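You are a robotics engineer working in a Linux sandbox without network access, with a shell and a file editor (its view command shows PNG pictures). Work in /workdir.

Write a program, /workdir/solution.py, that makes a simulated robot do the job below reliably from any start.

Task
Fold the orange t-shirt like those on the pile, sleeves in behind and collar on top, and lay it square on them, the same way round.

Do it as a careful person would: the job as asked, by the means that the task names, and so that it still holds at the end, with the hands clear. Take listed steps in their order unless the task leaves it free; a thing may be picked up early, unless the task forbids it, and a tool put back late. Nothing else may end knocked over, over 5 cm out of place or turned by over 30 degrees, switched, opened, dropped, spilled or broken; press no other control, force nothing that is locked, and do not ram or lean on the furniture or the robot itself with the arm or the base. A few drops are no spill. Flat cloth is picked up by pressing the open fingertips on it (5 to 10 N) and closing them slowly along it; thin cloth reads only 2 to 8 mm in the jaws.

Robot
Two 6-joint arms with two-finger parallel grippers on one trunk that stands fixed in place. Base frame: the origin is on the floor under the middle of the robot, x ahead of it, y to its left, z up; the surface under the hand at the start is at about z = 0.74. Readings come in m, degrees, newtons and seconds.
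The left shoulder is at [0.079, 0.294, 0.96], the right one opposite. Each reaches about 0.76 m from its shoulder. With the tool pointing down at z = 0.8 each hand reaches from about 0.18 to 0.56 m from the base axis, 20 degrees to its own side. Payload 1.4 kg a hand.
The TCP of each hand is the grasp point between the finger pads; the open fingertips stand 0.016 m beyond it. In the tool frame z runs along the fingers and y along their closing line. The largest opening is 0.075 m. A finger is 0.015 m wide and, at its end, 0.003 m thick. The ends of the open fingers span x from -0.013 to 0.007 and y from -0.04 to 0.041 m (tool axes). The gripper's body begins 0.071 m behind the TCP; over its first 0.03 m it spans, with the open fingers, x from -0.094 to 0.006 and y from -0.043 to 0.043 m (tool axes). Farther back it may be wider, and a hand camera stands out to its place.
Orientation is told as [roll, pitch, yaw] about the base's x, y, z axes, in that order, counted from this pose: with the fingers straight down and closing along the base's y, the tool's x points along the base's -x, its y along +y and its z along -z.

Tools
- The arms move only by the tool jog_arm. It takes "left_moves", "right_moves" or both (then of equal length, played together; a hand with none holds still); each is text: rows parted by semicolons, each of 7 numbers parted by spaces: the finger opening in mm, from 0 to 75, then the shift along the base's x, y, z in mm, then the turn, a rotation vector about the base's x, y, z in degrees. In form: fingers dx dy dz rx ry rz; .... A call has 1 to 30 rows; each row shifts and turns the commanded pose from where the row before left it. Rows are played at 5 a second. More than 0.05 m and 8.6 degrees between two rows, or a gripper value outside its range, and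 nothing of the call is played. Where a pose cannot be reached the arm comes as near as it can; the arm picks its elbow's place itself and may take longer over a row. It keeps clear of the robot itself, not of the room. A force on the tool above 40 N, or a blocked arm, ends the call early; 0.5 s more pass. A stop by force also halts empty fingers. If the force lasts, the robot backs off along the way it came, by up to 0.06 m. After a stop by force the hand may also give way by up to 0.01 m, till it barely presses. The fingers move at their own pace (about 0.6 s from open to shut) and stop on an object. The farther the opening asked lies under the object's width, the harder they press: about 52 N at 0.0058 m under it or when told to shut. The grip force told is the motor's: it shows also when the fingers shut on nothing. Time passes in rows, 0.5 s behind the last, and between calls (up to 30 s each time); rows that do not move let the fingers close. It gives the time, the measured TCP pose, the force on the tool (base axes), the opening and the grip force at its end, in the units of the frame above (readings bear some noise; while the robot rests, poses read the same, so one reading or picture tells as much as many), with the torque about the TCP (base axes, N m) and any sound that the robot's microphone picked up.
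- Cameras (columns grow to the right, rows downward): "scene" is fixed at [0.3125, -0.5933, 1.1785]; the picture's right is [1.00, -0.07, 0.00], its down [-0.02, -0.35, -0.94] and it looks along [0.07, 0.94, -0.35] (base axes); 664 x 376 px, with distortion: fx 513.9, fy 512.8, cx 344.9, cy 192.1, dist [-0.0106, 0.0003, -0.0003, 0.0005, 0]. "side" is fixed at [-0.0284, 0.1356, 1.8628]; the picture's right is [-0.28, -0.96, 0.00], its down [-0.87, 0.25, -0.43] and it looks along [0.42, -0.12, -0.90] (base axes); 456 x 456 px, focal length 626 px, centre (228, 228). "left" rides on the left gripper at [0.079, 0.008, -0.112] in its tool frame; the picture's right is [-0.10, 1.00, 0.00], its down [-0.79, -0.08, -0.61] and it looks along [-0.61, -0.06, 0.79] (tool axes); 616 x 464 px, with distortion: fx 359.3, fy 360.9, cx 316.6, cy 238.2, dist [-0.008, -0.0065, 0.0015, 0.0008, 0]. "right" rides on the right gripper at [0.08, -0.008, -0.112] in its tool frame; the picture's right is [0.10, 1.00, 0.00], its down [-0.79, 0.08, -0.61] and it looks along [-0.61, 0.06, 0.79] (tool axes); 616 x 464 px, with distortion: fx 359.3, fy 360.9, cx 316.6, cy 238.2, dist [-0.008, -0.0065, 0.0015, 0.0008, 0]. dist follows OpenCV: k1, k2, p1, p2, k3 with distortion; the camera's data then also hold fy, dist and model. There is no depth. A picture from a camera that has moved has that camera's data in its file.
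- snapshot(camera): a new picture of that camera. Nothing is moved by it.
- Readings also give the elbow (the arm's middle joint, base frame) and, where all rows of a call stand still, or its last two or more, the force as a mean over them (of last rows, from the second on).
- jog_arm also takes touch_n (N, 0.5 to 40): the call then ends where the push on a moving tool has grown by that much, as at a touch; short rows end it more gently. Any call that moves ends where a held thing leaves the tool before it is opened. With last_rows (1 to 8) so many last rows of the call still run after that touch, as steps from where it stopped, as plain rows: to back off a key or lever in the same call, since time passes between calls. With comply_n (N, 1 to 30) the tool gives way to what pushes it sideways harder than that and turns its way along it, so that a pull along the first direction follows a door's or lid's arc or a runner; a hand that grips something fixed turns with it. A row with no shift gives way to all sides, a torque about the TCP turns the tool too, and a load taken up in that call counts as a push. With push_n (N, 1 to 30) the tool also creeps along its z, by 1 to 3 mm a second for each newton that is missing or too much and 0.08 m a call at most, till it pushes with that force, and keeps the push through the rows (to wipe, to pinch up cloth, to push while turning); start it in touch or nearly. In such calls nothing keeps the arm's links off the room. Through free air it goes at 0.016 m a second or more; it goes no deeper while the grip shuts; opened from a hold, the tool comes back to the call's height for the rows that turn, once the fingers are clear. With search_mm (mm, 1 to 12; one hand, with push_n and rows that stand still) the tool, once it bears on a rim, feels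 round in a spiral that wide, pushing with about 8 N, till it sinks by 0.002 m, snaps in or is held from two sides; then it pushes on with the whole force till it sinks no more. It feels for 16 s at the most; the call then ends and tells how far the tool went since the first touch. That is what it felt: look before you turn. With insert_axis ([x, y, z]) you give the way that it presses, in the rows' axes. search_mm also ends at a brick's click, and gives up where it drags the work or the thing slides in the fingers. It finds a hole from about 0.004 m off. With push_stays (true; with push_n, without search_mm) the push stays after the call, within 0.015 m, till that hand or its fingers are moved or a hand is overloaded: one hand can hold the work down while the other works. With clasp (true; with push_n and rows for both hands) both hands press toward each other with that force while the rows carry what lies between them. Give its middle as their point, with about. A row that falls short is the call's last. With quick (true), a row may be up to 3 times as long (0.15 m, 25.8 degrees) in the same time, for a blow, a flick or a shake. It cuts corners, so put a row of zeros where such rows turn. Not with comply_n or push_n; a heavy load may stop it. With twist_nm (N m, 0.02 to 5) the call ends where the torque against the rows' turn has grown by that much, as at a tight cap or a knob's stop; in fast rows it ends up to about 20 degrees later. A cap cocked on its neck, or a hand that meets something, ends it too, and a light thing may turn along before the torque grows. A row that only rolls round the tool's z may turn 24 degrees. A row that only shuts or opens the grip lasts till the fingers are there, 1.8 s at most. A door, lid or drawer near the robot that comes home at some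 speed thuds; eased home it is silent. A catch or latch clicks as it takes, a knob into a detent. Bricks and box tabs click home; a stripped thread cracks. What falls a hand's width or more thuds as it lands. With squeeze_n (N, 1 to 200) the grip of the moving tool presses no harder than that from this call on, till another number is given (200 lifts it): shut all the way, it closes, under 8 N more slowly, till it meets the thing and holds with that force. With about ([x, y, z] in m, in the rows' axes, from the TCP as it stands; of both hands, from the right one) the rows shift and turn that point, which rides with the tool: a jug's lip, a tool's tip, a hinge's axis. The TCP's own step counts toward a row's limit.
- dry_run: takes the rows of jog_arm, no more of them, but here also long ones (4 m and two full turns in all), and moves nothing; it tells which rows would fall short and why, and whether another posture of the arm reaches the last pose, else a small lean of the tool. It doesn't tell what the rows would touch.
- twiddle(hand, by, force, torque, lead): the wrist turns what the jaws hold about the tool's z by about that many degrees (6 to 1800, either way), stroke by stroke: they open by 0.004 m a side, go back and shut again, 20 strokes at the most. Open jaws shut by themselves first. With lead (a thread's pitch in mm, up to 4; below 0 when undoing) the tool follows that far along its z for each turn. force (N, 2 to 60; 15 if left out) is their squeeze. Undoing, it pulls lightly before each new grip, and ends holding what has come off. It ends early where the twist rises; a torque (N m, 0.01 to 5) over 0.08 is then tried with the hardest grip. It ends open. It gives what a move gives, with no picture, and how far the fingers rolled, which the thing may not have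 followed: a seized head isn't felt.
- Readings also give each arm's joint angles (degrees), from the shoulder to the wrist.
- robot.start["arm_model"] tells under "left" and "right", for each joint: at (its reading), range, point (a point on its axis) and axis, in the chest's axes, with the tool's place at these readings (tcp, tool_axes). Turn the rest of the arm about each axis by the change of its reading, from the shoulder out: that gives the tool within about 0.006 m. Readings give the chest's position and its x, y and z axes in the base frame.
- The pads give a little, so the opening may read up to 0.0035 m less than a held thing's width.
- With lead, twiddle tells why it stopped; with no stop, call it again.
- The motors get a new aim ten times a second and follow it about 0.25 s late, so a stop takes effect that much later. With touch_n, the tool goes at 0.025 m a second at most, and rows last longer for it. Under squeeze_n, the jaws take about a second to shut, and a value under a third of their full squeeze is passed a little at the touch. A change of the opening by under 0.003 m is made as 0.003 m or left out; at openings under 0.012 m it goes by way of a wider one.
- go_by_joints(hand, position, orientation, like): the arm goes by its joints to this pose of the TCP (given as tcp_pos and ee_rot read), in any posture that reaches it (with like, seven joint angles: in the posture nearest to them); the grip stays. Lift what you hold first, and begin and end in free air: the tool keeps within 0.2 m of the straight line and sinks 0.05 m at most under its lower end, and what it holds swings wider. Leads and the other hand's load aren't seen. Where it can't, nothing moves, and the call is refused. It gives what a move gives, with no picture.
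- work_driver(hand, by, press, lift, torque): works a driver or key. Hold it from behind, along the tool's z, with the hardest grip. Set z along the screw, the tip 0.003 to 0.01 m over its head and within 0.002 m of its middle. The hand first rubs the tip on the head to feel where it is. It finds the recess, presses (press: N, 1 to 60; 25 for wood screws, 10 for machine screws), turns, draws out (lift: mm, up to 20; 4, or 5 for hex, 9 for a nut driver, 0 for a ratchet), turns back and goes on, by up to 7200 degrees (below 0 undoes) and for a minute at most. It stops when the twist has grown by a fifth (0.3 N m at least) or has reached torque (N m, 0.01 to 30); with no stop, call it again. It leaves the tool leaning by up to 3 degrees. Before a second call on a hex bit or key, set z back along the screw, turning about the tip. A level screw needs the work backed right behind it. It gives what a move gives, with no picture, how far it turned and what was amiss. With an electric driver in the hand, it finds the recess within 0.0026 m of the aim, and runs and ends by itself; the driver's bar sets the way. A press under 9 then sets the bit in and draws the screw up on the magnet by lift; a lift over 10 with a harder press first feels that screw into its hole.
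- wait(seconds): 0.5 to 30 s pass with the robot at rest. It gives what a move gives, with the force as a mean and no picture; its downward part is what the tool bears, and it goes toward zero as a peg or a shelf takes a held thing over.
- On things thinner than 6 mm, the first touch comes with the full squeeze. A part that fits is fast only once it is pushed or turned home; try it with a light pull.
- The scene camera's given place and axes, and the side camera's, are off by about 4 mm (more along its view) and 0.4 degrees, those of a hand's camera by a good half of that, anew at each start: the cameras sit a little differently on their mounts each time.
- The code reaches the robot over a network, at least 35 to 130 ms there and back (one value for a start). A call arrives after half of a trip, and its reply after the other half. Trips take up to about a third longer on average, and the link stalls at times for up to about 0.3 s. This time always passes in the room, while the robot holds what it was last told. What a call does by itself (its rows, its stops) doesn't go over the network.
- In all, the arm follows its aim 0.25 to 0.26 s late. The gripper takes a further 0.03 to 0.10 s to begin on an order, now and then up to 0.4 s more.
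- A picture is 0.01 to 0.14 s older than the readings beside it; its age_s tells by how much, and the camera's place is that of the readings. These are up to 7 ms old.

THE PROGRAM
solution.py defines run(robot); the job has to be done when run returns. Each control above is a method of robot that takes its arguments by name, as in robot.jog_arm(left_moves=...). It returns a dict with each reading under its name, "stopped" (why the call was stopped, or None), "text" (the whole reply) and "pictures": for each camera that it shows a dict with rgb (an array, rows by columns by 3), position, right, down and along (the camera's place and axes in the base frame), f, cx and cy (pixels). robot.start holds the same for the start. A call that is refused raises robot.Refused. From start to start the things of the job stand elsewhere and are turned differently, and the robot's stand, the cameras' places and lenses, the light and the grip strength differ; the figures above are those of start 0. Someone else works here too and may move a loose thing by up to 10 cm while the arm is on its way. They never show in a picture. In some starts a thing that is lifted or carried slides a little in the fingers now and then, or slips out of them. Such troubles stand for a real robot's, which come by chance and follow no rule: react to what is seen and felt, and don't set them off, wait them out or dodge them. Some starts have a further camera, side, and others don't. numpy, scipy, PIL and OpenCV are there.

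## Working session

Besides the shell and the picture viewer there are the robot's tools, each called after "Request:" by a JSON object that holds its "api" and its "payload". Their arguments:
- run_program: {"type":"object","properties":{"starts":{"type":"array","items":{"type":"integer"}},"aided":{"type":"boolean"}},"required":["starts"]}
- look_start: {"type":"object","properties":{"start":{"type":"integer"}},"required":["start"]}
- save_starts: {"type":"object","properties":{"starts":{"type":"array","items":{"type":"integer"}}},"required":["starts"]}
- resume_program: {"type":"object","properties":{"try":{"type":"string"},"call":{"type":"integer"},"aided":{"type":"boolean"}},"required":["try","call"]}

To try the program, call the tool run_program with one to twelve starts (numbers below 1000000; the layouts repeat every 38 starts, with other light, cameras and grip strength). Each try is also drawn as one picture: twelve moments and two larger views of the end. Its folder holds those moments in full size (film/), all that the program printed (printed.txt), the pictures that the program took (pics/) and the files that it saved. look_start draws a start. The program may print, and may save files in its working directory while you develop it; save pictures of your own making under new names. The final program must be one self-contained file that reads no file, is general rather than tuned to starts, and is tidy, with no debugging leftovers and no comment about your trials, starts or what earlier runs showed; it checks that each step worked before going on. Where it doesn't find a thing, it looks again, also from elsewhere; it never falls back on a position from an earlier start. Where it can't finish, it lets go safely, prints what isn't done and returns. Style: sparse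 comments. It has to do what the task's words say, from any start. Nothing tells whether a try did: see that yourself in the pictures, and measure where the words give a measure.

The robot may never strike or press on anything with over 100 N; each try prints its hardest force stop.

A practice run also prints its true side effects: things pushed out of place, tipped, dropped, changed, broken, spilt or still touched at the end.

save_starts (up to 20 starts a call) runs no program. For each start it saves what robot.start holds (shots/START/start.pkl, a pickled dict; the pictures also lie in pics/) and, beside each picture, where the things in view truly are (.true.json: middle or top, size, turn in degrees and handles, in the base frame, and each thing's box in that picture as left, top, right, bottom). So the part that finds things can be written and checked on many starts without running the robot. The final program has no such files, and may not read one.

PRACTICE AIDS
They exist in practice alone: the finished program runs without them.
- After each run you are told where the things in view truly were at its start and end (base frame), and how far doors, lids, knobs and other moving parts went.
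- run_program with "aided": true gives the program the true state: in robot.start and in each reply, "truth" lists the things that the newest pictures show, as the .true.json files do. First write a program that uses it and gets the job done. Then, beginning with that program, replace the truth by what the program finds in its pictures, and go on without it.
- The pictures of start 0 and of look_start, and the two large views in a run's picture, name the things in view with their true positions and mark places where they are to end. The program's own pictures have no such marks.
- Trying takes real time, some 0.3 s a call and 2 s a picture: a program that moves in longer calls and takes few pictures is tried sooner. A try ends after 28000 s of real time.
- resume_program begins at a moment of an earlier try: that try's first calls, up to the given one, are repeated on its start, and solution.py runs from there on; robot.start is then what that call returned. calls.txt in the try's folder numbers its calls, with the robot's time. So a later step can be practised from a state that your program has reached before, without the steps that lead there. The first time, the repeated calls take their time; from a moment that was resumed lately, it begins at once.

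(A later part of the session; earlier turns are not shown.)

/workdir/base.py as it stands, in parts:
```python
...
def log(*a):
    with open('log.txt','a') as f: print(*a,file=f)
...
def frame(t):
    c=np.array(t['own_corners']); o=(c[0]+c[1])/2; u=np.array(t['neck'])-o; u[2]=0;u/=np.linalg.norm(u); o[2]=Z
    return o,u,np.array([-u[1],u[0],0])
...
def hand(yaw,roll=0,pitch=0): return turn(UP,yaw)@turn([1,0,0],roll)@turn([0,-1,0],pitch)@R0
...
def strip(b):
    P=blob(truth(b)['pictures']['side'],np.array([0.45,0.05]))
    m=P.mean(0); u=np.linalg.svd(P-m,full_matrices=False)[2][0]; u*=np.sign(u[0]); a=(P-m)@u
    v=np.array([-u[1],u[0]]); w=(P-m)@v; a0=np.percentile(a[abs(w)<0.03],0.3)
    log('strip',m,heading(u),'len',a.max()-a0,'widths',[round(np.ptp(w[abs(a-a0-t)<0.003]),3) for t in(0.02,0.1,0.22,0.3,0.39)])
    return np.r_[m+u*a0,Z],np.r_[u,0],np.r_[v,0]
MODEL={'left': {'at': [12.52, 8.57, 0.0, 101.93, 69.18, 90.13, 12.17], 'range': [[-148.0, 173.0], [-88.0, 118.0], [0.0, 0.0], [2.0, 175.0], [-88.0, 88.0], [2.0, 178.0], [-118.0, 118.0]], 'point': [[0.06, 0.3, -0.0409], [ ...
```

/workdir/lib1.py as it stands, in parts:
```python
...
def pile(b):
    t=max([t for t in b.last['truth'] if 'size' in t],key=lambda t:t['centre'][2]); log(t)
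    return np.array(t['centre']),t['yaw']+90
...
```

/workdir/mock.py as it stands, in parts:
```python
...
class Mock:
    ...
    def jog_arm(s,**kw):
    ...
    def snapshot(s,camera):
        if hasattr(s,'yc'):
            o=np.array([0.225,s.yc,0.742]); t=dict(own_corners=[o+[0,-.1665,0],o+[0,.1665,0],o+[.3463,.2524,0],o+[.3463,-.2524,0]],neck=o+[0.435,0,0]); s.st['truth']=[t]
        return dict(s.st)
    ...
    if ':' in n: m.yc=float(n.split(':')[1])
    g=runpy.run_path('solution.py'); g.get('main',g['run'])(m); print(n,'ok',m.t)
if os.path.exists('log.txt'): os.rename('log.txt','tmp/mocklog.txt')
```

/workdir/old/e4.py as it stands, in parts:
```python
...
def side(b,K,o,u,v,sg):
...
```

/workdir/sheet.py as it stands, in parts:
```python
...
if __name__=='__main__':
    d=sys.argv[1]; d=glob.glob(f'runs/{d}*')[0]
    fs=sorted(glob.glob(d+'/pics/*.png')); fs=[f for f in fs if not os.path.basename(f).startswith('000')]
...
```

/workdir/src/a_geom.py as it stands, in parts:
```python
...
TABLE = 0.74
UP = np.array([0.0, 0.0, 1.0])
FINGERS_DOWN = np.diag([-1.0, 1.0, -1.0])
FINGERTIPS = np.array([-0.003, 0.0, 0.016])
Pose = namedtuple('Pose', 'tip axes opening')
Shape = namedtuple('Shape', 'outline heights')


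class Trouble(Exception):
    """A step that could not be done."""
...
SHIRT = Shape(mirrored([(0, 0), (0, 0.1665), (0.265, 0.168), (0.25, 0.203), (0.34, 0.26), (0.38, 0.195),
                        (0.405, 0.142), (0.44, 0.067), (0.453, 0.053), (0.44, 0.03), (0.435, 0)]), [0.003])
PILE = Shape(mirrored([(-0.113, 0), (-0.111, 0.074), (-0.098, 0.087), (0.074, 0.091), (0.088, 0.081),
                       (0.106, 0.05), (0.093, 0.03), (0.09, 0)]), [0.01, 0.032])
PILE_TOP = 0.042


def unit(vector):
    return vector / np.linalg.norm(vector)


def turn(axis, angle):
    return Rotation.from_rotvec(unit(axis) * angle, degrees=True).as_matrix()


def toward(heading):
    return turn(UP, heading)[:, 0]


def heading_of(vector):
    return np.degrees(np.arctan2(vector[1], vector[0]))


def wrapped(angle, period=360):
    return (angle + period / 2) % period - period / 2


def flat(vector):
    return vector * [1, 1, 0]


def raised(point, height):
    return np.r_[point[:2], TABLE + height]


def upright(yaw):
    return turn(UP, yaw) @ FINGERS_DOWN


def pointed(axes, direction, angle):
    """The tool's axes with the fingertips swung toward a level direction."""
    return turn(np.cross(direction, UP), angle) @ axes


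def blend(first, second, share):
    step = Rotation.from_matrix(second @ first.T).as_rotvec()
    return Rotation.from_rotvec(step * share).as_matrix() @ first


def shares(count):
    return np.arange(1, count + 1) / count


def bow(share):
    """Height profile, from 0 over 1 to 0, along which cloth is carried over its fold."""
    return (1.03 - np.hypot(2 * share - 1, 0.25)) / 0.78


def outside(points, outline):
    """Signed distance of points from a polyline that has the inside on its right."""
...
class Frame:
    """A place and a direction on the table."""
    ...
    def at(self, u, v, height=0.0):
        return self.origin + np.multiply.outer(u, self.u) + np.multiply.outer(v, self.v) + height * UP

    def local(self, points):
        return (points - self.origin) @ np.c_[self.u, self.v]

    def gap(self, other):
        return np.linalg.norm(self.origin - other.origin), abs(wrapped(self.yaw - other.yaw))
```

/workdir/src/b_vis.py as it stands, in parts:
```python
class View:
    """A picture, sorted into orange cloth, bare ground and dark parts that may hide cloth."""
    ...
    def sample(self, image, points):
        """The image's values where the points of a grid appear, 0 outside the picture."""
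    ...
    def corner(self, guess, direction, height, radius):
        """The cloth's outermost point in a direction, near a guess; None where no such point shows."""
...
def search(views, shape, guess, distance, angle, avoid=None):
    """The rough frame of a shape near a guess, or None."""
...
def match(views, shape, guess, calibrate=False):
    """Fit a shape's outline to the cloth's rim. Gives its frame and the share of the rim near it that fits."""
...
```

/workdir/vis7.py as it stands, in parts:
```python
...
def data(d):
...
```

View /workdir/tmp/s.png

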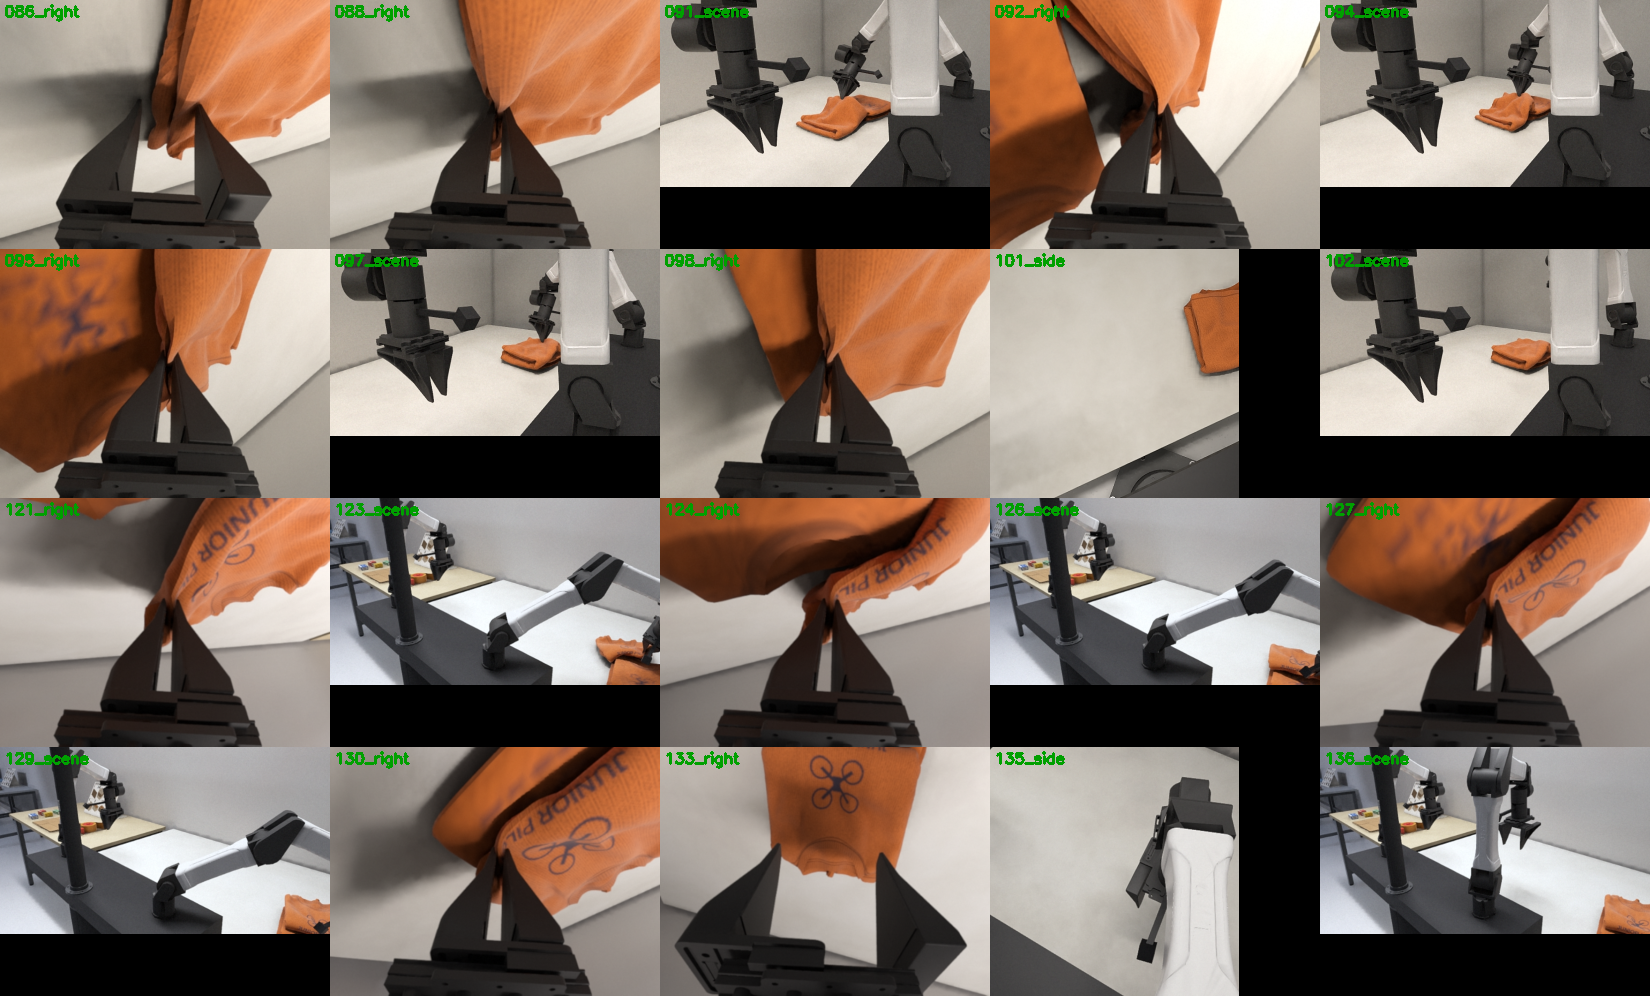

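```bash
cd /workdir; cat >> src/b_vis.py <<'E'
def silhouette(views, frame, height, pile):
    """The cloth round a frame's origin as points in u and v; each hand's picture rules on its own side."""
    cell = 0.002
    u, v = np.meshgrid(np.arange(-0.32, 0.32, cell), np.arange(-0.32, 0.32, cell), indexing='ij')
    points = frame.at(u, v, height)
    own = np.sign(points[..., 1] - frame.origin[1])
    seen = sum(view.sample(view.label, points) * (2 + own * view.arm.side) for view in views)
    mask = (seen > 0).astype(np.uint8)
    rim = frame.local(pile.at(*(PILE.outline * 1.15).T))
    cv2.fillPoly(mask, [np.round((rim[:, ::-1] + 0.32) / cell).astype(np.int32)], 0)
    mask = cv2.morphologyEx(mask, cv2.MORPH_OPEN, np.ones((3, 3)))
    count, patches = cv2.connectedComponents(mask)
    central = np.bincount(patches[np.hypot(u, v) < 0.16], minlength=count + 1)[1:]
    if central.max() * cell ** 2 < 0.01:
        return None
    patch = (patches == central.argmax() + 1).astype(np.uint8)
    cv2.drawContours(patch, cv2.findContours(patch, cv2.RETR_EXTERNAL, cv2.CHAIN_APPROX_NONE)[0], -1, 1, -1)
    return frame.at(u[patch > 0], v[patch > 0])


def box(points, yaw):
    """The frame at the middle of the smallest rectangle round the points, and its length and width."""
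    def limits(angle):
        return np.percentile(Frame(np.zeros(3), angle).local(points), [1.5, 98.5], axis=0)

    yaw = min(yaw + np.arange(-40, 40.1, 0.5), key=lambda angle: np.ptp(limits(angle), axis=0).prod())
    return Frame(Frame(np.zeros(3), yaw).at(*limits(yaw).mean(0)), yaw), np.ptp(limits(yaw), axis=0) / 0.97


def outermost(points, direction):
    reach = points @ direction
    found = points[reach > reach.max() - 0.003].mean(0)
    return found + direction * (reach.max() - found @ direction)


def traced(points, frame, heights):
    """The convex outline of the points in a frame, as a shape."""
    hull = cv2.convexHull(frame.local(points).astype(np.float32), clockwise=True)
    hull = cv2.approxPolyDP(hull, 0.0015, True)[:, 0].astype(float)
    return Shape(np.vstack([hull, hull[:1]]), heights)


def table_edge(views, hem):
    """The x of the table's near edge: the first long, straight step in brightness before the hem."""
    xs, ys = np.arange(hem, 0.12, -0.002), np.arange(-0.24, 0.25, 0.01)
    steps = np.zeros(len(xs) - 6)
    for view in views:
        shade = np.log(cv2.GaussianBlur(view.rgb, (0, 0), 1).astype(np.float32) + 8)
        for slope in np.arange(-0.07, 0.071, 0.014):
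            points = Frame(np.zeros(3), 0).at(xs[:, None] + slope * ys, ys + 0 * xs[:, None])
            label, level = view.sample(view.label, points), view.sample(shade, points)
            usable = (label[:-6] < -0.9) & (label[6:] < 0.1) & (level[6:].min(2) > 2)
            change = np.abs(level[1:-5] - level[5:-1]).max(2)
            for row in np.flatnonzero(usable.sum(1) >= 15):
                steps[row] = max(steps[row], np.percentile(change[row, usable[row]], 25))
    found = np.flatnonzero(steps > 0.06)
    return xs[found[0] + 5] if len(found) else hem - 0.02


E
cat > src/c_arm.py <<'E'
class Arm:
    """An arm's readings, the pose that it was last told, and what it can reach."""

    def __init__(self, name, side, start):
        self.name, self.side = name, side
        self.skew, self.doubt = np.zeros(3), 3.0
        model, chest = start['arm_model'][name], np.array(start['chest position'])
        points, axes, roll = model['point'] + chest, np.array(model['tool_axes']).T, np.array(model['axis'][6])
        wrist = points[6] + roll * ((points[5] - points[6]) @ roll)
        tip = model['tcp'] + chest + axes @ FINGERTIPS
        self.base = raised(points[0], 0)
        self.shoulder = np.array([np.linalg.norm(flat(points[1] - points[0])), points[1, 2]])
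        self.links = np.linalg.norm([points[3] - points[1], points[4] - points[3], wrist - points[4]], axis=1)
        self.to_wrist = axes.T @ (wrist - tip)
        zero = np.r_[np.array(model['at'])[[1, 3, 4]] - self.joints(tip, axes)[0][:3], 90, 0]
        self.ranges = np.array(model['range'])[[1, 3, 4, 5, 6]] - zero[:, None]
        self.read(start)
        self.aim = Pose(self.tip, self.axes, self.width)

    def read(self, reading):
        self.axes = Rotation.from_euler('xyz', reading[f'{self.name}_ee_rot'], degrees=True).as_matrix() @ FINGERS_DOWN
        self.tip = reading[f'{self.name}_tcp_pos'] + self.axes @ FINGERTIPS
        self.width = reading[f'{self.name}_width']

    def holds(self):
        return self.width > 0.0012

    def hinges(self):
        across = unit(np.cross(UP, self.tip - self.base))
        return np.array([across, unit(np.cross(across, self.axes[:, 2])), self.axes[:, 2]])

    def radius(self, point):
        return np.linalg.norm(flat(point - self.base), axis=-1)

    def bearing(self, point):
        return heading_of(point - self.base)

    def joints(self, tip, axes):
        """The five outer joints' angles for a pose, and how much the arm could still stretch."""
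        wrist, fingers = tip + axes @ self.to_wrist, axes[:, 2]
        outward = unit(flat(wrist - self.base))
        across = np.cross(UP, outward)
        link = unit(fingers - across * (fingers @ across))
        knuckle = wrist - self.links[2] * link
        span = np.array([(knuckle - self.base) @ outward, knuckle[2]]) - self.shoulder
        upper, fore, length = *self.links[:2], np.linalg.norm(span)
        lift = np.arctan2(*span) - np.arccos(np.clip((upper**2 + length**2 - fore**2) / (2 * upper * length), -1, 1))
        elbow = np.arccos(np.clip((length**2 - upper**2 - fore**2) / (2 * upper * fore), -1, 1))
        pitch = np.arctan2(link @ outward, link[2]) % (2 * np.pi) - lift - elbow
        level = np.cross(np.cross(link, across), fingers)
        level *= np.sign(level @ across)
        roll = np.arctan2(np.cross(level, axes[:, 1]) @ fingers, level @ axes[:, 1])
        return np.degrees([lift, elbow, pitch, np.arcsin(fingers @ across), roll]), upper + fore - length

    def reaches(self, tip, axes):
        angles, stretch = self.joints(tip, axes)
        return stretch > 0.017 and (np.abs(angles - self.ranges.mean(1)) < np.ptp(self.ranges, axis=1) / 2 - 4).all()

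    def pose(self, tip, axes, opening, about=None):
        """A pose, leaned outward (about an axis, if that will do) by as much as it takes to reach it."""
        outward = np.cross(tip - self.base, UP)
        for axis in ([] if about is None else [about * np.sign(about @ outward)]) + [outward]:
            for angle in np.arange(0, 58, 1.5):
                leaned = turn(axis, angle) @ axes
                if self.reaches(tip, leaned):
                    return Pose(tip, leaned, opening)
        note('UNREACHABLE', self.name, tip)  #dev
        return Pose(tip, axes, opening)

    def sink(self, point, force):
        """How far under the table the fingertips have to be sent to press with a force."""
        return np.clip(0.02 * force * self.radius(point) ** 2, 0.006, 0.022)

    def row(self, pose):
        shift = pose.tip - self.aim.tip - (pose.axes - self.aim.axes) @ FINGERTIPS
        swing = Rotation.from_matrix(pose.axes @ self.aim.axes.T).as_rotvec(degrees=True)
        self.aim = pose
        return ' '.join(f'{value:.3f}' for value in [np.clip(pose.opening * 1000, 0, 75), *shift * 1000, *swing])


def between(first, second, share):
    return Pose(first.tip + (second.tip - first.tip) * share, blend(first.axes, second.axes, share),
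                first.opening + (second.opening - first.opening) * share)


def rows_between(first, second, step):
    angle = np.degrees(Rotation.from_matrix(second.axes @ first.axes.T).magnitude())
    return max(1, int(np.ceil(max(np.linalg.norm(second.tip - first.tip) / step, angle / 8))))


class Rig:
    """Both arms and the cameras."""

    def __init__(self, robot):
        self.robot = robot
        self.arms = self.right, self.left = Arm('right', -1, robot.start), Arm('left', 1, robot.start)
        self.fixed_cameras = [name for name in robot.start['pictures'] if name not in ('left', 'right')]

    def play(self, paths, step=0.045):
        """Lead arms through lists of poses, in step. False if the robot stopped short."""
        rows = {arm: [arm.aim] for arm in paths}
        for poses in zip(*paths.values()):
            count = max(rows_between(rows[arm][-1], pose, step) for arm, pose in zip(paths, poses))
            for arm, pose in zip(paths, poses):
                rows[arm] += [between(rows[arm][-1], pose, share) for share in shares(count)]
        for first in range(1, max(map(len, rows.values())), 30):
            reply = self.robot.jog_arm(**{f'{arm.name}_moves': '; '.join(map(arm.row, rows[arm][first:first + 30]))
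                                          for arm in paths})
            for arm in self.arms:
                arm.read(reply)
            trace(self, paths, reply)  #dev
            if reply['stopped'] or any('out of reach' in key for key in reply):
                for arm in paths:
                    arm.aim = Pose(arm.tip, arm.axes, arm.aim.opening)
                return False
        return True

    def go(self, poses, step=0.045):
        return self.play({arm: [pose, pose] for arm, pose in poses.items()}, step)

    def travel(self, poses, height=0.09):
        """Go to poses through free air, at a height at least, and never turning the wrist the long way."""
        paths = {}
        for arm, pose in poses.items():
            start, end = (p._replace(tip=raised(p.tip, max(p.tip[2] - TABLE, height))) for p in (arm.aim, pose))
            middle = between(start, end, 0.5)
            if rows_between(start, end, 1) > 12:
                middle = middle._replace(axes=upright(arm.bearing(middle.tip)))
            start, middle, end = (arm.pose(*p) for p in (start, middle, end))
            paths[arm] = [start, middle, end, pose]
        if not (self.play(paths) or self.go(poses)):
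            raise Trouble('an arm could not get where it had to go')

    def settle(self, arm, tip, tolerance=0.002):
        """Work the fingertips to a place, in x and y, against the joints' friction."""
        for gain in (1, 0.8, 0.6, 0.5):
            error = flat(tip - arm.tip)
            if np.linalg.norm(error) < tolerance:
                break
            self.play({arm: [arm.aim._replace(tip=arm.aim.tip + gain * error)]})

    def look(self, arm):
        reply = self.robot.snapshot(camera=arm.name)
        keep(arm, reply)  #dev
        return View(reply['pictures'][arm.name], arm)

    def look_round(self):
        return [View(self.robot.snapshot(camera=name)['pictures'][name]) for name in self.fixed_cameras]

    def park(self, *arms):
        self.travel({arm: arm.pose(np.array([0.32, arm.side * 0.36, TABLE + 0.19]), upright(-arm.side * 30), 0)
                     for arm in arms})

    def survey(self, middle):
        """Both hands' views of the table round a point, from its left and its right."""
        self.travel({arm: arm.pose(raised(middle, 0.19) + [0, arm.side * 0.22, 0], upright(-arm.side * 80), 0)
                     for arm in self.arms})
        return [self.look(arm) for arm in self.arms]

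    def overlook(self, middle, heading):
        """The right hand's view of a folded shirt, from above."""
        tip = raised(middle, 0.21) - 0.07 * toward(heading)
        self.travel({self.right: self.right.pose(tip, upright(heading), 0.075)}, 0.12)
        return self.look(self.right)


E
cat > src/d_moves.py <<'E'
def across(arm, point, out):
    """Upright tool axes that close along a direction, with the wrist turned least."""
    bearing = arm.bearing(point)
    return upright(bearing + wrapped(heading_of(out) + 90 - bearing, 180))


def pinch(rig, arm, edge, out, grip, axes=None, inset=0):
    """Pinch up the cloth at a corner: one finger lands beside it and stays, the other draws the cloth to it.

    Gives the corner as the hand's camera saw it, or None if it isn't there or can't be got hold of.
    """
    axes = across(arm, edge, out) if axes is None else axes
    sought = unit(out - 50 * inset * np.ones(3))
    for tilt, deeper in ((0, 0), (-4, 0.003), (3, 0.006)):
        span = grip.depth + deeper + grip.gap
        to_middle = inset + out * (grip.gap - span / 2)
        sink = arm.sink(edge + to_middle, 7)
        lowest = edge + to_middle - out * span / 2 - UP * sink
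        leaned = arm.pose(lowest, pointed(axes, -out, grip.tilt + tilt), 0, out).axes
        opening = span / np.linalg.norm(flat(leaned[:, 1]))
        rise = abs(leaned[2, 1]) * opening / 2
        rig.travel({arm: Pose(edge + to_middle + UP * 0.05, leaned, opening)}, 0.05)
        seen = rig.look(arm).corner(edge, sought, grip.thickness / 2, 0.045)
        note('corner', arm.name, edge, seen)  #dev
        if seen is None:
            return None
        edge = seen
        rig.go({arm: Pose(edge + to_middle + UP * (grip.thickness + 0.007 + rise), leaned, opening)}, 0.02)
        rig.settle(arm, edge + to_middle)
        middle = raised(arm.aim.tip, -sink)
        rig.go({arm: Pose(middle + UP * rise, leaned, opening)}, 0.005)
        peek(rig, arm)  #dev
        closing = np.r_[np.arange(opening - 0.004, 0.011, -0.004) / opening, 0, 0, 0, 0]
        rig.play({arm: [Pose(middle - out * span / 2 * (1 - share) + UP * rise * share, leaned, opening * share)
                        for share in closing]})
        if arm.holds():
            rig.go({arm: Pose(edge + inset - out * (grip.depth + deeper), leaned, 0)})
            return edge
        note('MISS')  #dev
        rig.play({arm: [arm.aim._replace(opening=opening), Pose(raised(middle, 0.02), leaned, opening)]})
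    return None


E
python3 - <<'E'
import re
s=open('/workdir/src/a_geom.py').read()
s=s.replace("Shape = namedtuple('Shape', 'outline heights')\n","Shape = namedtuple('Shape', 'outline heights')\nGrip = namedtuple('Grip', 'depth gap tilt thickness')\n")
open('/workdir/src/a_geom.py','w').write(s)
E
cat > tmp/t.py <<'E'
import sys; sys.path.insert(0,'.')
from vis7 import *
for d in sorted(glob.glob('runs/030*')):
    V,arms,S,P=data(d); t0=time.time()
    g=search([V['start','l'],V['start','r'],V['scene'],V['side']],SHIRT,Frame(np.array([0.27,0,0]),0),0.3,45)
    f,q=match([V['sideways',h] for h in 'lr'],SHIRT,g,True)
    hem=min(f.at(0,0.1665)[0],f.at(0,-0.1665)[0])
    print(d[14:],round(hem,3),[round(table_edge(v,hem),3) for v in ([V['sideways','l']],[V['sideways','r']],[V['scene']],[V['side']],[V['sideways','l'],V['sideways','r'],V['scene'],V['side']])],round(time.time()-t0,1))
E
python3 tmp/t.py | sed 's/np.float64//g'
```

```text
0 0.284 [(0.216), (0.264), (0.134), (0.224), (0.224)] 0.4
1 0.253 [(0.223), (0.233), (0.233), (0.221), (0.223)] 0.3
14 0.22 [(0.156), (0.156), (0.2), (0.174), (0.174)] 0.3
17 0.188 [(0.164), (0.168), (0.168), (0.17), (0.17)] 0.2
20 0.198 [(0.162), (0.178), (0.178), (0.172), (0.172)] 0.3
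27 0.171 [(0.155), (0.157), (0.151), (0.151), (0.157)] 0.2
3 0.188 [(0.158), (0.156), (0.168), (0.164), (0.164)] 0.3
33 0.22 [(0.166), (0.166), (0.2), (0.174), (0.174)] 0.3
35 0.193 [(0.161), (0.151), (0.173), (0.177), (0.177)] 0.3
37 0.295 [(0.267), (0.275), (0.187), (0.273), (0.273)] 0.4
6 0.272 [(0.222), (0.252), (0.216), (0.224), (0.224)] 0.4
8 0.21 [(0.166), (0.19), (0.176), (0.178), (0.178)] 0.3
```

```bash
cd /workdir; python3 - <<'E'
s=open('src/d_moves.py').read()
s=s.replace("def pinch(rig, arm, edge, out, grip, axes=None, inset=0):","def pinch(rig, arm, edge, out, grip, axes=None, inset=np.zeros(3)):")
s=s.replace("sought = unit(out - 50 * inset * np.ones(3))","sought = unit(out - unit(inset)) if inset.any() else out")
s=s.replace("Gives the corner as the hand's camera saw it, or None","Gives the point held, or None").replace("if it isn't there or can't be got hold of","if the corner isn't there or can't be got hold of")
s=s.replace("""            rig.go({arm: Pose(edge + inset - out * (grip.depth + deeper), leaned, 0)})
            return edge
""","""            held = edge + inset - out * (grip.depth + deeper)
            rig.play({arm: [Pose(held, leaned, 0)]})
            return held
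""")
s+='''def let_go(rig, *arms):
    rig.play({arm: [arm.aim._replace(opening=0.024)] * 3 for arm in arms})
    rig.go({arm: arm.pose(arm.aim.tip + UP * 0.06, arm.aim.axes, 0.024) for arm in arms}, 0.02)


def carry(rig, paths):
    """Carry pinched cloth; lets go and gives False if it slips."""
    if rig.play({arm: path + path[-1:] for arm, path in paths.items()}) and all(arm.holds() for arm in paths):
        return True
    note('SLIP')  #dev
    let_go(rig, *paths)
    return False


def arc(start, end, rise, count):
    """Points that take cloth over its fold, from the table to a height over their end."""
    apex = 0.38 * np.linalg.norm(end - start)
    return [(share, start + (end - start) * share + UP * (apex * bow(share) + rise * share)) for share in shares(count)]


def drag(rig, shirt, goal):
    """Slide the flat shirt under both hands' shut fingers, unless it has been moved meanwhile."""
    def spot(arm, share):
        yaw = shirt.yaw + (goal.yaw - shirt.yaw) * share
        return shirt.at(0.17, 0) * (1 - share) + goal.at(0.17, 0) * share + arm.side * 0.115 * toward(yaw + 90), yaw

    def pose(arm, share, height=None):
        tip, yaw = spot(arm, share)
        sunk = raised(tip, -arm.sink(tip, 5))
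        return arm.pose(sunk, upright(yaw), 0)._replace(tip=sunk if height is None else raised(tip, height))

    rig.travel({arm: pose(arm, 0, 0.06) for arm in rig.arms})
    seen, quality = match([rig.look(arm) for arm in rig.arms], SHIRT, shirt)
    note('hover', quality, seen.gap(shirt))  #dev
    if quality < 0.7 or seen.gap(shirt)[0] > 0.03:
        return
    rig.go({arm: pose(arm, 0, 0.018) for arm in rig.arms}, 0.03)
    rig.play({arm: [pose(arm, 0)] for arm in rig.arms}, 0.005)
    rig.play({arm: [pose(arm, share) for share in (*shares(4), 1)] for arm in rig.arms}, 0.012)
    rig.play({arm: [pose(arm, 1, 0.06)] for arm in rig.arms}, 0.02)


def shove(rig, arm, start, goal, spin=0):
    """Slide folded cloth under one hand's open fingers, and spin it on the way."""
    def pose(share, height=None):
        tip = start + (goal - start) * share
        axes = upright(arm.bearing(goal) + spin * (share - 0.5))
        tip = raised(tip, -arm.sink(tip, 6) if height is None else height)
        return arm.pose(raised(tip, -0.01), axes, 0.075, axes[:, 1])._replace(tip=tip)

    count = int(max(np.linalg.norm(goal - start) / 0.012, abs(spin) / 5)) + 1
    rig.travel({arm: pose(0, 0.08)})
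    rig.go({arm: pose(0, 0.035)}, 0.03)
    rig.play({arm: [pose(0)]}, 0.005)
    rig.play({arm: [pose(share) for share in (*shares(count), 1)]})
    rig.play({arm: [pose(1, 0.08)]}, 0.02)


'''
open('src/d_moves.py','w').write(s)
s=open('src/b_vis.py').read()
s=s.replace("return xs[found[0] + 5] if len(found) else hem - 0.02","return max(xs[found[0] + 5], hem - 0.075) if len(found) else hem - 0.02")
open('src/b_vis.py','w').write(s)
s=open('src/a_geom.py').read()
s=s.replace("PILE_TOP = 0.042\n","""PILE_TOP = 0.042
HALF_WIDTH = 0.092
TRAIL = 0.18
EDGE_GRIP = Grip(0.022, 0.006, 5, 0.005)
SHOULDER_GRIP = Grip(0.026, 0.006, 5, 0.006)
PACKET_GRIP = Grip(0.028, 0.008, 15, 0.022)
""")
open('src/a_geom.py','w').write(s)
E
cat > src/e_job.py <<'E'
def course(packet, goal, lead):
    """Places and headings of a hand that tows a packet by the point `lead` (u, v) from one frame to another.

    The packet trails like a cart with its axle TRAIL behind the hand.
    """
    first, last = toward(packet.yaw + heading_of(lead)), toward(goal.yaw + heading_of(lead))
    start, end = packet.at(*lead) - TRAIL * first, goal.at(*lead) - (TRAIL + 0.05) * last
    handle = 0.36 * np.linalg.norm(end - start)
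    share = np.linspace(0, 1, 28)[:, None]
    axle = ((1 - share)**3 * start + 3 * share * (1 - share)**2 * (start + handle * first)
            + 3 * share**2 * (1 - share) * (end - handle * last) + share**3 * end)
    axle = np.vstack([axle, end + np.outer(shares(5) * 0.05, last)])
    ways = np.gradient(axle, axis=0)
    ways /= np.linalg.norm(ways, axis=1, keepdims=True)
    return axle + TRAIL * ways, ways


class Job:
    def __init__(self, rig):
        self.rig = rig
        self.shirt = self.pile = self.table_edge = None
        self.packet = self.packet_shape = None

    def find_shirt(self, views):
        guess = self.shirt or Frame(np.array([0.27, 0, 0]), 0)
        for offset in (0, 0.1, -0.1, 0):
            rough = search(views, SHIRT, guess, 0.3, 45) if views else guess
            views = self.rig.survey(rough.at(0.18, 0) if rough else guess.at(0.18, offset))
            rough = search(views, SHIRT, rough or guess, 0.2, 45)
            if rough:
                self.shirt, quality = match(views, SHIRT, rough, calibrate=True)
                note('shirt', self.shirt, quality, [arm.skew for arm in self.rig.arms], error(self.shirt, 'shirt'))  #dev
                if quality > 0.8:
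                    return views
            views += self.rig.look_round()
        raise Trouble('the shirt was not found lying flat')

    def find_pile(self):
        guess = self.pile or Frame(np.array([0.42, -0.45, 0]), -10)
        cloth = (self.packet, self.packet_shape) if self.packet else (self.shirt, SHIRT)
        for offset in (0, 0, -0.12, 0.12, 0):
            view = self.rig.overlook(guess.at(0, offset), guess.yaw)
            rough = search([view], PILE, Frame(guess.origin, 0), 0.25, 45, cloth)
            if rough:
                pile, quality = match([view], PILE, rough)
                note('pile', pile, quality, error(pile, 'pile'))  #dev
                if quality > 0.8 and pile.gap(guess)[0] < 0.035 and pile.gap(guess)[1] < 8 and not offset:
                    self.pile = pile
                    return
                guess = pile if quality > 0.6 else rough
        raise Trouble('the pile was not found')

    def pile_side(self):
        return self.pile.at(*PILE.outline.T)[:, 1].max()

    def cloth(self, middle, height):
        for offset in (0, 0.06, -0.06):
            points = silhouette(self.rig.survey(middle + [offset, 0, 0]), Frame(middle, 0), height, self.pile)
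            if points is not None:
                return points
        raise Trouble('the shirt was lost from sight')

    def prepare(self):
        """Find the things and slide the shirt to where both hands reach all of it."""
        views = self.find_shirt([View(picture, getattr(self.rig, name, None))
                                 for name, picture in self.rig.robot.start['pictures'].items()])
        self.table_edge = table_edge(views + self.rig.look_round(), self.shirt.at(*SHIRT.outline.T)[:, 0].min())
        self.find_pile()
        goal = Frame(np.array([max(0.23, self.table_edge + 0.008), max(0, self.pile_side() + 0.275), 0]), 0)
        note('edge', self.table_edge, 'goal', goal)  #dev
        for distance, angle in ((0, 0), (0.015, 3), (0.02, 4), (0.03, 6), (0.03, 6)):
            if np.less(self.shirt.gap(goal), (distance, angle)).all():
                return
            drag(self.rig, self.shirt, goal)
            self.find_shirt([])
        raise Trouble('the shirt could not be slid within reach')

    def fold_hem(self, arm, corner):
        rig, shirt = self.rig, self.shirt
        out, axes = arm.side * shirt.v, pointed(upright(shirt.yaw), -shirt.u, 8)
        held = pinch(rig, arm, corner, out, EDGE_GRIP, axes, 0.018 * shirt.u)
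        if held is None:
            return
        end = shirt.at(0.018, arm.side * 0.042)

        def pose(tip, roll, opening=0):
            rolled = pointed(axes, out, roll)
            return arm.pose(tip, rolled, opening, rolled[:, 1])

        if carry(rig, {arm: [pose(tip, 27 * share - 5) for share, tip in arc(held, end, 0.018, 12)]}):
            rig.play({arm: [pose(end - out * inward + UP * height, roll, 0.024) for inward, height, roll in (
                (0, 0.018, 22), (0, 0.018, 22), (0.008, 0.019, 22), (0.016, 0.02, 22), (0.025, 0.021, 22),
                (0.025, 0.045, 16), (0.025, 0.07, 10))]})

    def fold_in(self, arm, corner, end):
        """Lay a corner that lies outside the fold line onto the shirt's back, and stroke it flat."""
        rig, shirt = self.rig, self.shirt
        out = arm.side * shirt.v
        held = pinch(rig, arm, corner, out, EDGE_GRIP)
        if held is None:
            return

        def pose(tip, roll, opening=0):
            rolled = pointed(upright(shirt.yaw), out, roll)
            return arm.pose(tip, rolled, opening, rolled[:, 1])

        if carry(rig, {arm: [pose(tip, 20 * share - 5) for share, tip in arc(held, end, 0.02, 20)]}):
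            rig.play({arm: [pose(end - out * inward + UP * height, roll, opening) for inward, height, roll, opening in (
                (0.004, 0.02, 13, 0.008), (0.008, 0.02, 12, 0.016), (0.012, 0.02, 10, 0.024), (0.018, 0.012, 8, 0.024),
                (0.028, 0.008, 4, 0.024), (0.04, 0.008, 0, 0.024), (0.04, 0.008, 0, 0.024), (0.045, 0.023, 0, 0.024),
                (0.04, 0.045, 0, 0.024), (0.025, 0.08, 0, 0.024))]})

    def fold_side(self, arm):
        shirt, other = self.shirt, self.rig.left if arm is self.rig.right else self.rig.right
        out = arm.side * shirt.v
        self.rig.park(other)
        self.fold_hem(arm, shirt.at(0, arm.side * 0.1665))
        for _ in range(5):
            cloth = self.cloth(shirt.at(0.2, 0), 0.005)
            u, v = (shirt.local(cloth) * [1, arm.side]).T
            note('profile', arm.name, [v[abs(u - a) < 0.01].max(initial=0) for a in (0.02, 0.1, 0.2, 0.3, 0.38)], v.max(), u[v.argmax()])  #dev
            if v.max() < HALF_WIDTH + 0.025:
                return
            self.rig.park(other)
            corner = outermost(cloth, out)
            if v[u < 0.06].max(initial=0) > HALF_WIDTH + 0.035:
                self.fold_hem(arm, outermost(cloth[u < 0.1], unit(out - shirt.u)))
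            elif v.max() > 0.19:
                self.fold_in(arm, corner, shirt.at(0.336, arm.side * (2 * HALF_WIDTH - 0.223)))
            else:
                self.fold_in(arm, corner, corner - out * (2 * (v.max() - HALF_WIDTH) - EDGE_GRIP.depth))
        raise Trouble(f'the {arm.name} side could not be folded in')

    def fold_sides(self):
        self.fold_side(self.rig.right)
        shirt, quality = match([self.rig.look(arm) for arm in self.rig.arms], Shape(SHIRT.outline[:11], SHIRT.heights),
                               self.shirt)
        note('left half', shirt, quality, shirt.gap(self.shirt))  #dev
        if quality > 0.6:
            self.shirt = shirt
        self.fold_side(self.rig.left)

    def fold_half(self):
        """Bring the shoulders over to the hem, which turns the chest and the collar up."""
        rig = self.rig
        middle = self.shirt.at(0.22, 0)
        for _ in range(4):
            cloth = self.cloth(middle, 0.006)
            frame, size = box(cloth, 0)
            middle = frame.origin
            note('strip', frame, size)  #dev
            if size[0] < 0.3:
                self.packet = Frame(middle, frame.yaw + 180)
                self.packet_shape = traced(cloth, self.packet, [0.008, 0.02])
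                return
            if abs(middle[1]) > 0.035:
                rig.park(rig.right)
                shove(rig, rig.left, middle, middle * [1, 0, 1])
                middle = middle * [1, 0, 1]
                continue
            u, v = frame.local(cloth).T
            self.bring_over(Frame(frame.at(np.percentile(u[abs(v) < 0.07], 0.5), 0), frame.yaw), cloth)
        raise Trouble('the shirt could not be folded in half')

    def bring_over(self, strip, cloth):
        rig = self.rig
        rig.travel({arm: arm.pose(strip.at(0.3, arm.side * 0.17, 0.11), upright(strip.yaw - arm.side * 32), 0.03)
                    for arm in rig.arms})
        paths, ends = {}, {}
        for arm in rig.arms:
            out = toward(strip.yaw + arm.side * 58)
            held = pinch(rig, arm, outermost(cloth, out), out, SHOULDER_GRIP)
            if held is None:
                return let_go(rig, *rig.arms)
            end = strip.at(0.04, strip.local(held)[1] + arm.side * 0.004)
            axes = pointed(pointed(upright(strip.yaw - arm.side * 90), -arm.side * strip.v, 20), strip.u, 5)
            paths[arm] = [arm.pose(tip, blend(arm.aim.axes, axes, share), 0) for share, tip in arc(held, end, 0.028, 26)]
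            ends[arm] = [Pose(end - strip.u * onward + UP * height, axes, opening) for onward, height, opening in (
                (0.003, 0.028, 0.01), (0.007, 0.028, 0.018), (0.012, 0.028, 0.024), (0.02, 0.022, 0.024),
                (0.032, 0.022, 0.024), (0.04, 0.032, 0.024), (0.04, 0.07, 0.024), (0.02, 0.11, 0.024))]
        if carry(rig, paths):
            rig.play(ends)

    def find_packet(self, guess):
        for offset in (0, 0, 0.08, -0.08):
            bearing = self.rig.right.bearing(guess.origin)
            view = self.rig.overlook(guess.origin + offset * toward(bearing + 90), bearing)
            rough = search([view], self.packet_shape, guess, 0.15, 36, (self.pile, PILE))
            if rough:
                packet, quality = match([view], self.packet_shape, rough)
                note('packet', packet, quality, packet.gap(guess), error(packet, 'packet'))  #dev
                if quality > 0.5 and packet.gap(guess)[0] < 0.06:
                    self.packet = packet
                    return
                guess = packet
        raise Trouble('the folded shirt was lost from sight')

    def leads(self):
        """The packet's two right corners, and the points near them by which it can be towed."""
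        outline = self.packet_shape.outline
        corners = [outermost(outline, toward(heading)[:2]) for heading in (-138, -42)]
        return [(corner, corner - unit(corner) * PACKET_GRIP.depth) for corner in corners]

    def effort(self, start, corner, lead):
        """How hard a tow from a frame onto the pile is; under 2 is sound."""
        arm = self.rig.right
        places, ways = course(start, self.pile, lead)
        bends = np.linalg.norm(np.diff(ways, axis=0), axis=1)
        clearance = outside(self.pile.local(start.at(*self.packet_shape.outline.T)), PILE.outline).min()
        return (bends.sum() * 0.6 + 4 * bends.max() + 12 * max(0, arm.radius(places).max() - 0.6)
                + 10 * max(0, arm.radius(start.origin) - 0.52) + 40 * max(0, 0.06 - clearance)
                + 30 * max(0, self.table_edge + 0.15 - start.origin[0]) + FAR_LEAD * (lead[0] > 0))

    def line_up(self):
        """Turn the packet round and slide it beside the pile. Gives the corner to tow it by."""
        rig, arm = self.rig, self.rig.right
        rig.park(rig.left)
        self.find_pile()
        effort, start, corner, lead = min(
            ((self.effort(start, *way), start, *way) for way in self.leads() for start in (
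                Frame(self.pile.origin + distance * toward(bearing), self.pile.yaw + yaw)
                for distance in (0.32, 0.36) for bearing in range(45, 136, 6) for yaw in range(-80, 81, 8))),
            key=lambda plan: plan[0])
        note('plan', effort, start, corner)  #dev
        floor = raised([max(0.4, self.table_edge + 0.17), max(-0.05, self.pile_side() + 0.17)], 0)
        for _ in range(8):
            spin = wrapped(start.yaw - self.packet.yaw)
            there = np.linalg.norm(self.packet.origin - start.origin) < 0.05
            if there and self.effort(self.packet, corner, lead) < effort + 0.45:
                return corner, lead
            if abs(spin) > 8:
                goal = Frame(floor if arm.radius(start.origin) > 0.49 or not there else start.origin,
                             self.packet.yaw + np.clip(spin, -150, 150))
            else:
                goal = Frame(start.origin, self.packet.yaw)
            if goal.yaw != self.packet.yaw and arm.radius(self.packet.origin) > 0.51:
                goal = Frame(floor, self.packet.yaw)
            shove(rig, arm, self.packet.origin, goal.origin, (goal.yaw - self.packet.yaw) / 0.9)
            self.find_packet(goal)
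        raise Trouble('the folded shirt could not be brought beside the pile')

    def tow(self, corner, lead):
        rig, arm = self.rig, self.rig.right
        out = unit(flat(self.packet.at(*corner) - self.packet.origin))
        held = pinch(rig, arm, self.packet.at(*corner), out, PACKET_GRIP)
        if held is None:
            return
        places, ways = course(Frame(self.packet.origin + held - self.packet.at(*lead), self.packet.yaw), self.pile, lead)
        run = np.cumsum(np.linalg.norm(np.diff(places, axis=0, prepend=places[:1]), axis=1))

        def pose(tip, way, tilt, opening=0):
            return arm.pose(tip, pointed(upright(heading_of(way) + 90), -way, tilt), opening)

        stages = [0, 0.02, 0.06, run[-1] - 0.08, run[-1]]
        heights = np.interp(run, stages, [0, 0.032, PILE_TOP + 0.022, PILE_TOP + 0.022, PILE_TOP + 0.014])
        tilts = np.interp(run, stages, [15, 22, 35, 35, 20])
        path = [pose(raised(place, height), way, tilt) for place, height, way, tilt in zip(places, heights, ways, tilts)]
        if not carry(rig, {arm: path[1:]}):
            return
        rig.settle(arm, places[-1], 0.003)
        peek(rig, arm)  #dev
        end, way = arm.aim.tip, ways[-1]
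        rig.play({arm: [pose(end + way * onward + UP * height, way, tilt, opening) for onward, height, tilt, opening in (
            (0, 0, 20, 0.012), (0.004, 0.002, 20, 0.022), (0.012, 0.003, 20, 0.026), (0.022, 0.004, 20, 0.026),
            (0.035, 0.006, 14, 0.026), (0.05, 0.02, 8, 0.026), (0.05, 0.05, 0, 0.026), (0.03, 0.09, 0, 0.026))]})

    def stack(self):
        self.tow(*self.line_up())


def run(robot):
    rig = Rig(robot)
    job = Job(rig)
    steps = [(job.prepare, 'bringing the shirt within reach'), (job.fold_sides, 'folding the sleeves in'),
             (job.fold_half, 'folding the shirt in half'), (job.stack, 'laying it on the pile')]
    steps = staged(job, steps)  #dev
    try:
        while steps:
            steps[0][0]()
            steps.pop(0)
    except (Trouble, robot.Refused) as trouble:
        print(f'Stopped, because {trouble}. Not done: ' + ', '.join(name for _, name in steps))
        let_go(rig, *rig.arms)
    inspect(job)  #dev
    rig.park(*rig.arms)
E
cat > dev.py <<'E'


import pickle, traceback
FAR_LEAD = 0.3
KEPT, LAST = [], {}
def fmt(x):
    if isinstance(x, Frame): return f'<{x.origin[0]:.3f} {x.origin[1]:.3f} {x.yaw:.1f}>'
    if isinstance(x, (list, tuple, np.ndarray)): return '[' + ' '.join(fmt(v) for v in x) + ']'
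    if isinstance(x, (float, np.floating)): return f'{x:.3f}'
    return str(x)
def note(*a):
    with open('log.txt', 'a') as f: print('#', *map(fmt, a), file=f)
def trace(rig, paths, r):
    with open('log.txt', 'a') as f:
        import sys
        who = [sys._getframe(i).f_code.co_name for i in (2, 3)]
        for arm in paths:
            print(LAST['n'], r['time_s'], *who, arm.name[0], fmt(arm.aim.tip), 'err', ((arm.tip - arm.aim.tip) * 1000).round().astype(int), np.round(r[arm.name + '_ee_rot']).astype(int), 'F', np.round(r[arm.name + '_contact_force']).astype(int), 'w', arm.width, file=f)
        bad = [k + str(v) for k, v in r.items() if 'out of reach' in k]
        if bad or r['stopped']: print('# STOP', bad, r['stopped'], file=f)
def keep(arm, r):
    KEPT.append(dict(n=LAST['n'], name=arm.name, tip=arm.tip, axes=arm.axes, skew=arm.skew, truth=r.get('truth')))
    for t in r.get('truth') or []:
        if 'own_corners' in t: LAST['shirt'] = t
    p = [t for t in r.get('truth') or [] if 'size' in t and 'own_corners' not in t]
    if p: LAST['pile'] = max(p, key=lambda t: t['centre'][2])
def peek(rig, arm): rig.look(arm)
def error(f, what):
    t = LAST.get('pile' if what == 'pile' else 'shirt')
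    if not t: return ''
    if what == 'pile': T = Frame(np.array(t['centre']), t['yaw'] + 90)
    else:
        c = np.array(t['own_corners']); o = (c[0] + c[1]) / 2
        T = Frame(o, heading_of(t['neck'] - o)) if what == 'shirt' else Frame(np.array(t['centre']), heading_of(np.array(t['neck']) - t['centre']))
    return 'err ' + str(np.r_[T.local(f.origin) * 1000, wrapped(f.yaw - T.yaw)].round(1))
def staged(job, steps):
    if RESUME:
        for k, v in RESUME['job'].items():
            setattr(job, k, Frame(np.array(v[1]), v[2]) if isinstance(v, list) and v[0] == 'F' else Shape(np.array(v[1]), v[2]) if isinstance(v, list) else v)
        for arm, s in zip(job.rig.arms, RESUME['skew']): arm.skew, arm.doubt = np.array(s), 1.0
    def wrap(i, f):
        def g():
            f()
            st = {k: ['F', v.origin.round(4).tolist(), float(v.yaw)] if isinstance(v, Frame) else ['S', v.outline.round(4).tolist(), v.heights] if isinstance(v, Shape) else None if v is None else float(v) for k, v in vars(job).items() if k != 'rig'}
            with open('state.txt', 'a') as o: print(dict(stage=i + 1, call=LAST['n'], job=st, skew=[a.skew.round(2).tolist() for a in job.rig.arms]), file=o)
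            note('STAGE', i + 1, 'call', LAST['n'], {k: v for k, v in LAST.get('shirt', {}).items() if k != 'name'})
        return g
    return [(wrap(i, f), n) for i, (f, n) in enumerate(steps)][RESUME['stage'] if RESUME else 0:UNTIL]
def inspect(job):
    if UNTIL < 4 or not job.pile: return
    rig, p = job.rig, job.pile
    rig.overlook(p.origin, p.yaw)
    for s in (-1, 1):
        rig.travel({rig.right: rig.right.pose(p.at(-0.04, s * 0.11, 0.17), upright(p.yaw - s * 65), 0.075)}, 0.14); rig.look(rig.right)
    note('END', LAST.get('shirt'), LAST.get('pile'))
class Counted:
    def __init__(s, r):
        s.r, s.Refused, s.start = r, r.Refused, dict(r.start)
        s.start.setdefault('arm_model', MODEL); s.start.setdefault('pictures', {})
        if RESUME: s.start['pictures'] = dict(scene=0)
        LAST['n'] = RESUME['call'] if RESUME else 0
    def __getattr__(s, k):
        def call(**kw):
            LAST['n'] += 1; return getattr(s.r, k)(**kw)
        return call
main = run
def run(robot):
    try: main(Counted(robot))
    except Exception as e:
        note(traceback.format_exc()); print('ERR', repr(e)[:200])
    pickle.dump(KEPT, open('kept.pkl', 'wb'))
E
cat > build.py <<'E'
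import sys,glob,re
src=''.join(open(f).read() for f in sorted(glob.glob('src/*.py')))
a=dict(x.split('=',1) for x in sys.argv[1:] if '=' in x)
if 'final' in sys.argv:
    src=''.join(l for l in src.splitlines(True) if not l.rstrip().endswith('#dev')).rstrip()+'\n'
else:
    res=None
    if 'resume' in a:
        d,st=a['resume'].split(':'); res=[s for s in map(eval,open(glob.glob(f'runs/{d}')[0]+'/state.txt')) if s['stage']==int(st)][0]; print('resume call',res['call'])
    src+=[l for l in open('base.py') if l.startswith('MODEL')][0]+f"\nRESUME={res}\nUNTIL={a.get('until',4)}\n"+open('dev.py').read()+a.get('extra','').replace(';;','\n')+'\n'
open('solution.py','w').write(src); compile(src,'solution.py','exec')
E
python3 build.py; cat mock.py; cat runs/029_start33/calls.txt | head -5
```

```text
import sys,pickle,json,glob,numpy as np,runpy,os
from scipy.spatial.transform import Rotation as Rot
import base
from vis0 import load
class Mock:
    class Refused(Exception): pass
    def __init__(s,n):
        d,sh,p=load(n); s.start=d; d['truth']=[sh]+p; s.st=dict(d); s.K=base.reachers(s); s.t=0
        s.p={h:np.array(d[h+'_tcp_pos']) for h in('left','right')}; s.R={h:base.eul(d[h+'_ee_rot']) for h in s.p}; s.n=0
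    def jog_arm(s,**kw):
        s.n+=1
        for h in s.p:
            if h+'_moves' not in kw: continue
            rows=kw[h+'_moves'].split(';'); assert len(rows)<=30
            for i,r in enumerate(rows):
                r=np.array(r.split(),float); assert np.linalg.norm(r[1:4])<=50.01 and np.linalg.norm(r[4:])<=8.6 or kw.get('quick'),(s.n,i,r)
                s.p[h]=s.p[h]+r[1:4]/1000; s.R[h]=Rot.from_rotvec(r[4:],degrees=True).as_matrix()@s.R[h]
                sl=s.K[h].slack(s.p[h],s.R[h])
                if sl<1: print('call',s.n,h,'row',i,'slack',round(sl,1),s.p[h].round(3),s.K[h].joints(s.p[h],s.R[h])[0].round())
                c=s.p[h]+s.R[h]@[0.08,0,-0.112]
                if (c[0]<0.12 and c[2]<0.9) or (c[0]<0.17 and c[2]<0.865) or c[2]<0.765: print('call',s.n,h,'row',i,'camera',c.round(3))
                s.st[h+'_width']=max(r[0]/1000,0.003)
            s.st[h+'_tcp_pos']=list(s.p[h].round(4)); s.st[h+'_ee_rot']=list(Rot.from_matrix(s.R[h]@base.R0).as_euler('xyz',degrees=True).round(1))
        s.t+=len(rows)*0.2+0.6; s.st['time_s']=round(s.t,1)
        return dict(s.st)
    def snapshot(s,camera):
        if hasattr(s,'yc'):
            o=np.array([0.225,s.yc,0.742]); t=dict(own_corners=[o+[0,-.1665,0],o+[0,.1665,0],o+[.3463,.2524,0],o+[.3463,-.2524,0]],neck=o+[0.435,0,0]); s.st['truth']=[t]
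        return dict(s.st)
    def wait(s,seconds): return dict(s.st)
for n in sys.argv[1:]:
    m=Mock(int(n.split(':')[0]))
    if ':' in n: m.yc=float(n.split(':')[1])
    g=runpy.run_path('solution.py'); g.get('main',g['run'])(m); print(n,'ok',m.t)
if os.path.exists('log.txt'): os.rename('log.txt','tmp/mocklog.txt')
1 1.6 s jog_arm
2 2.8 s jog_arm
3 5.2 s jog_arm
4 8.1 s jog_arm
5 9.5 s jog_arm
```

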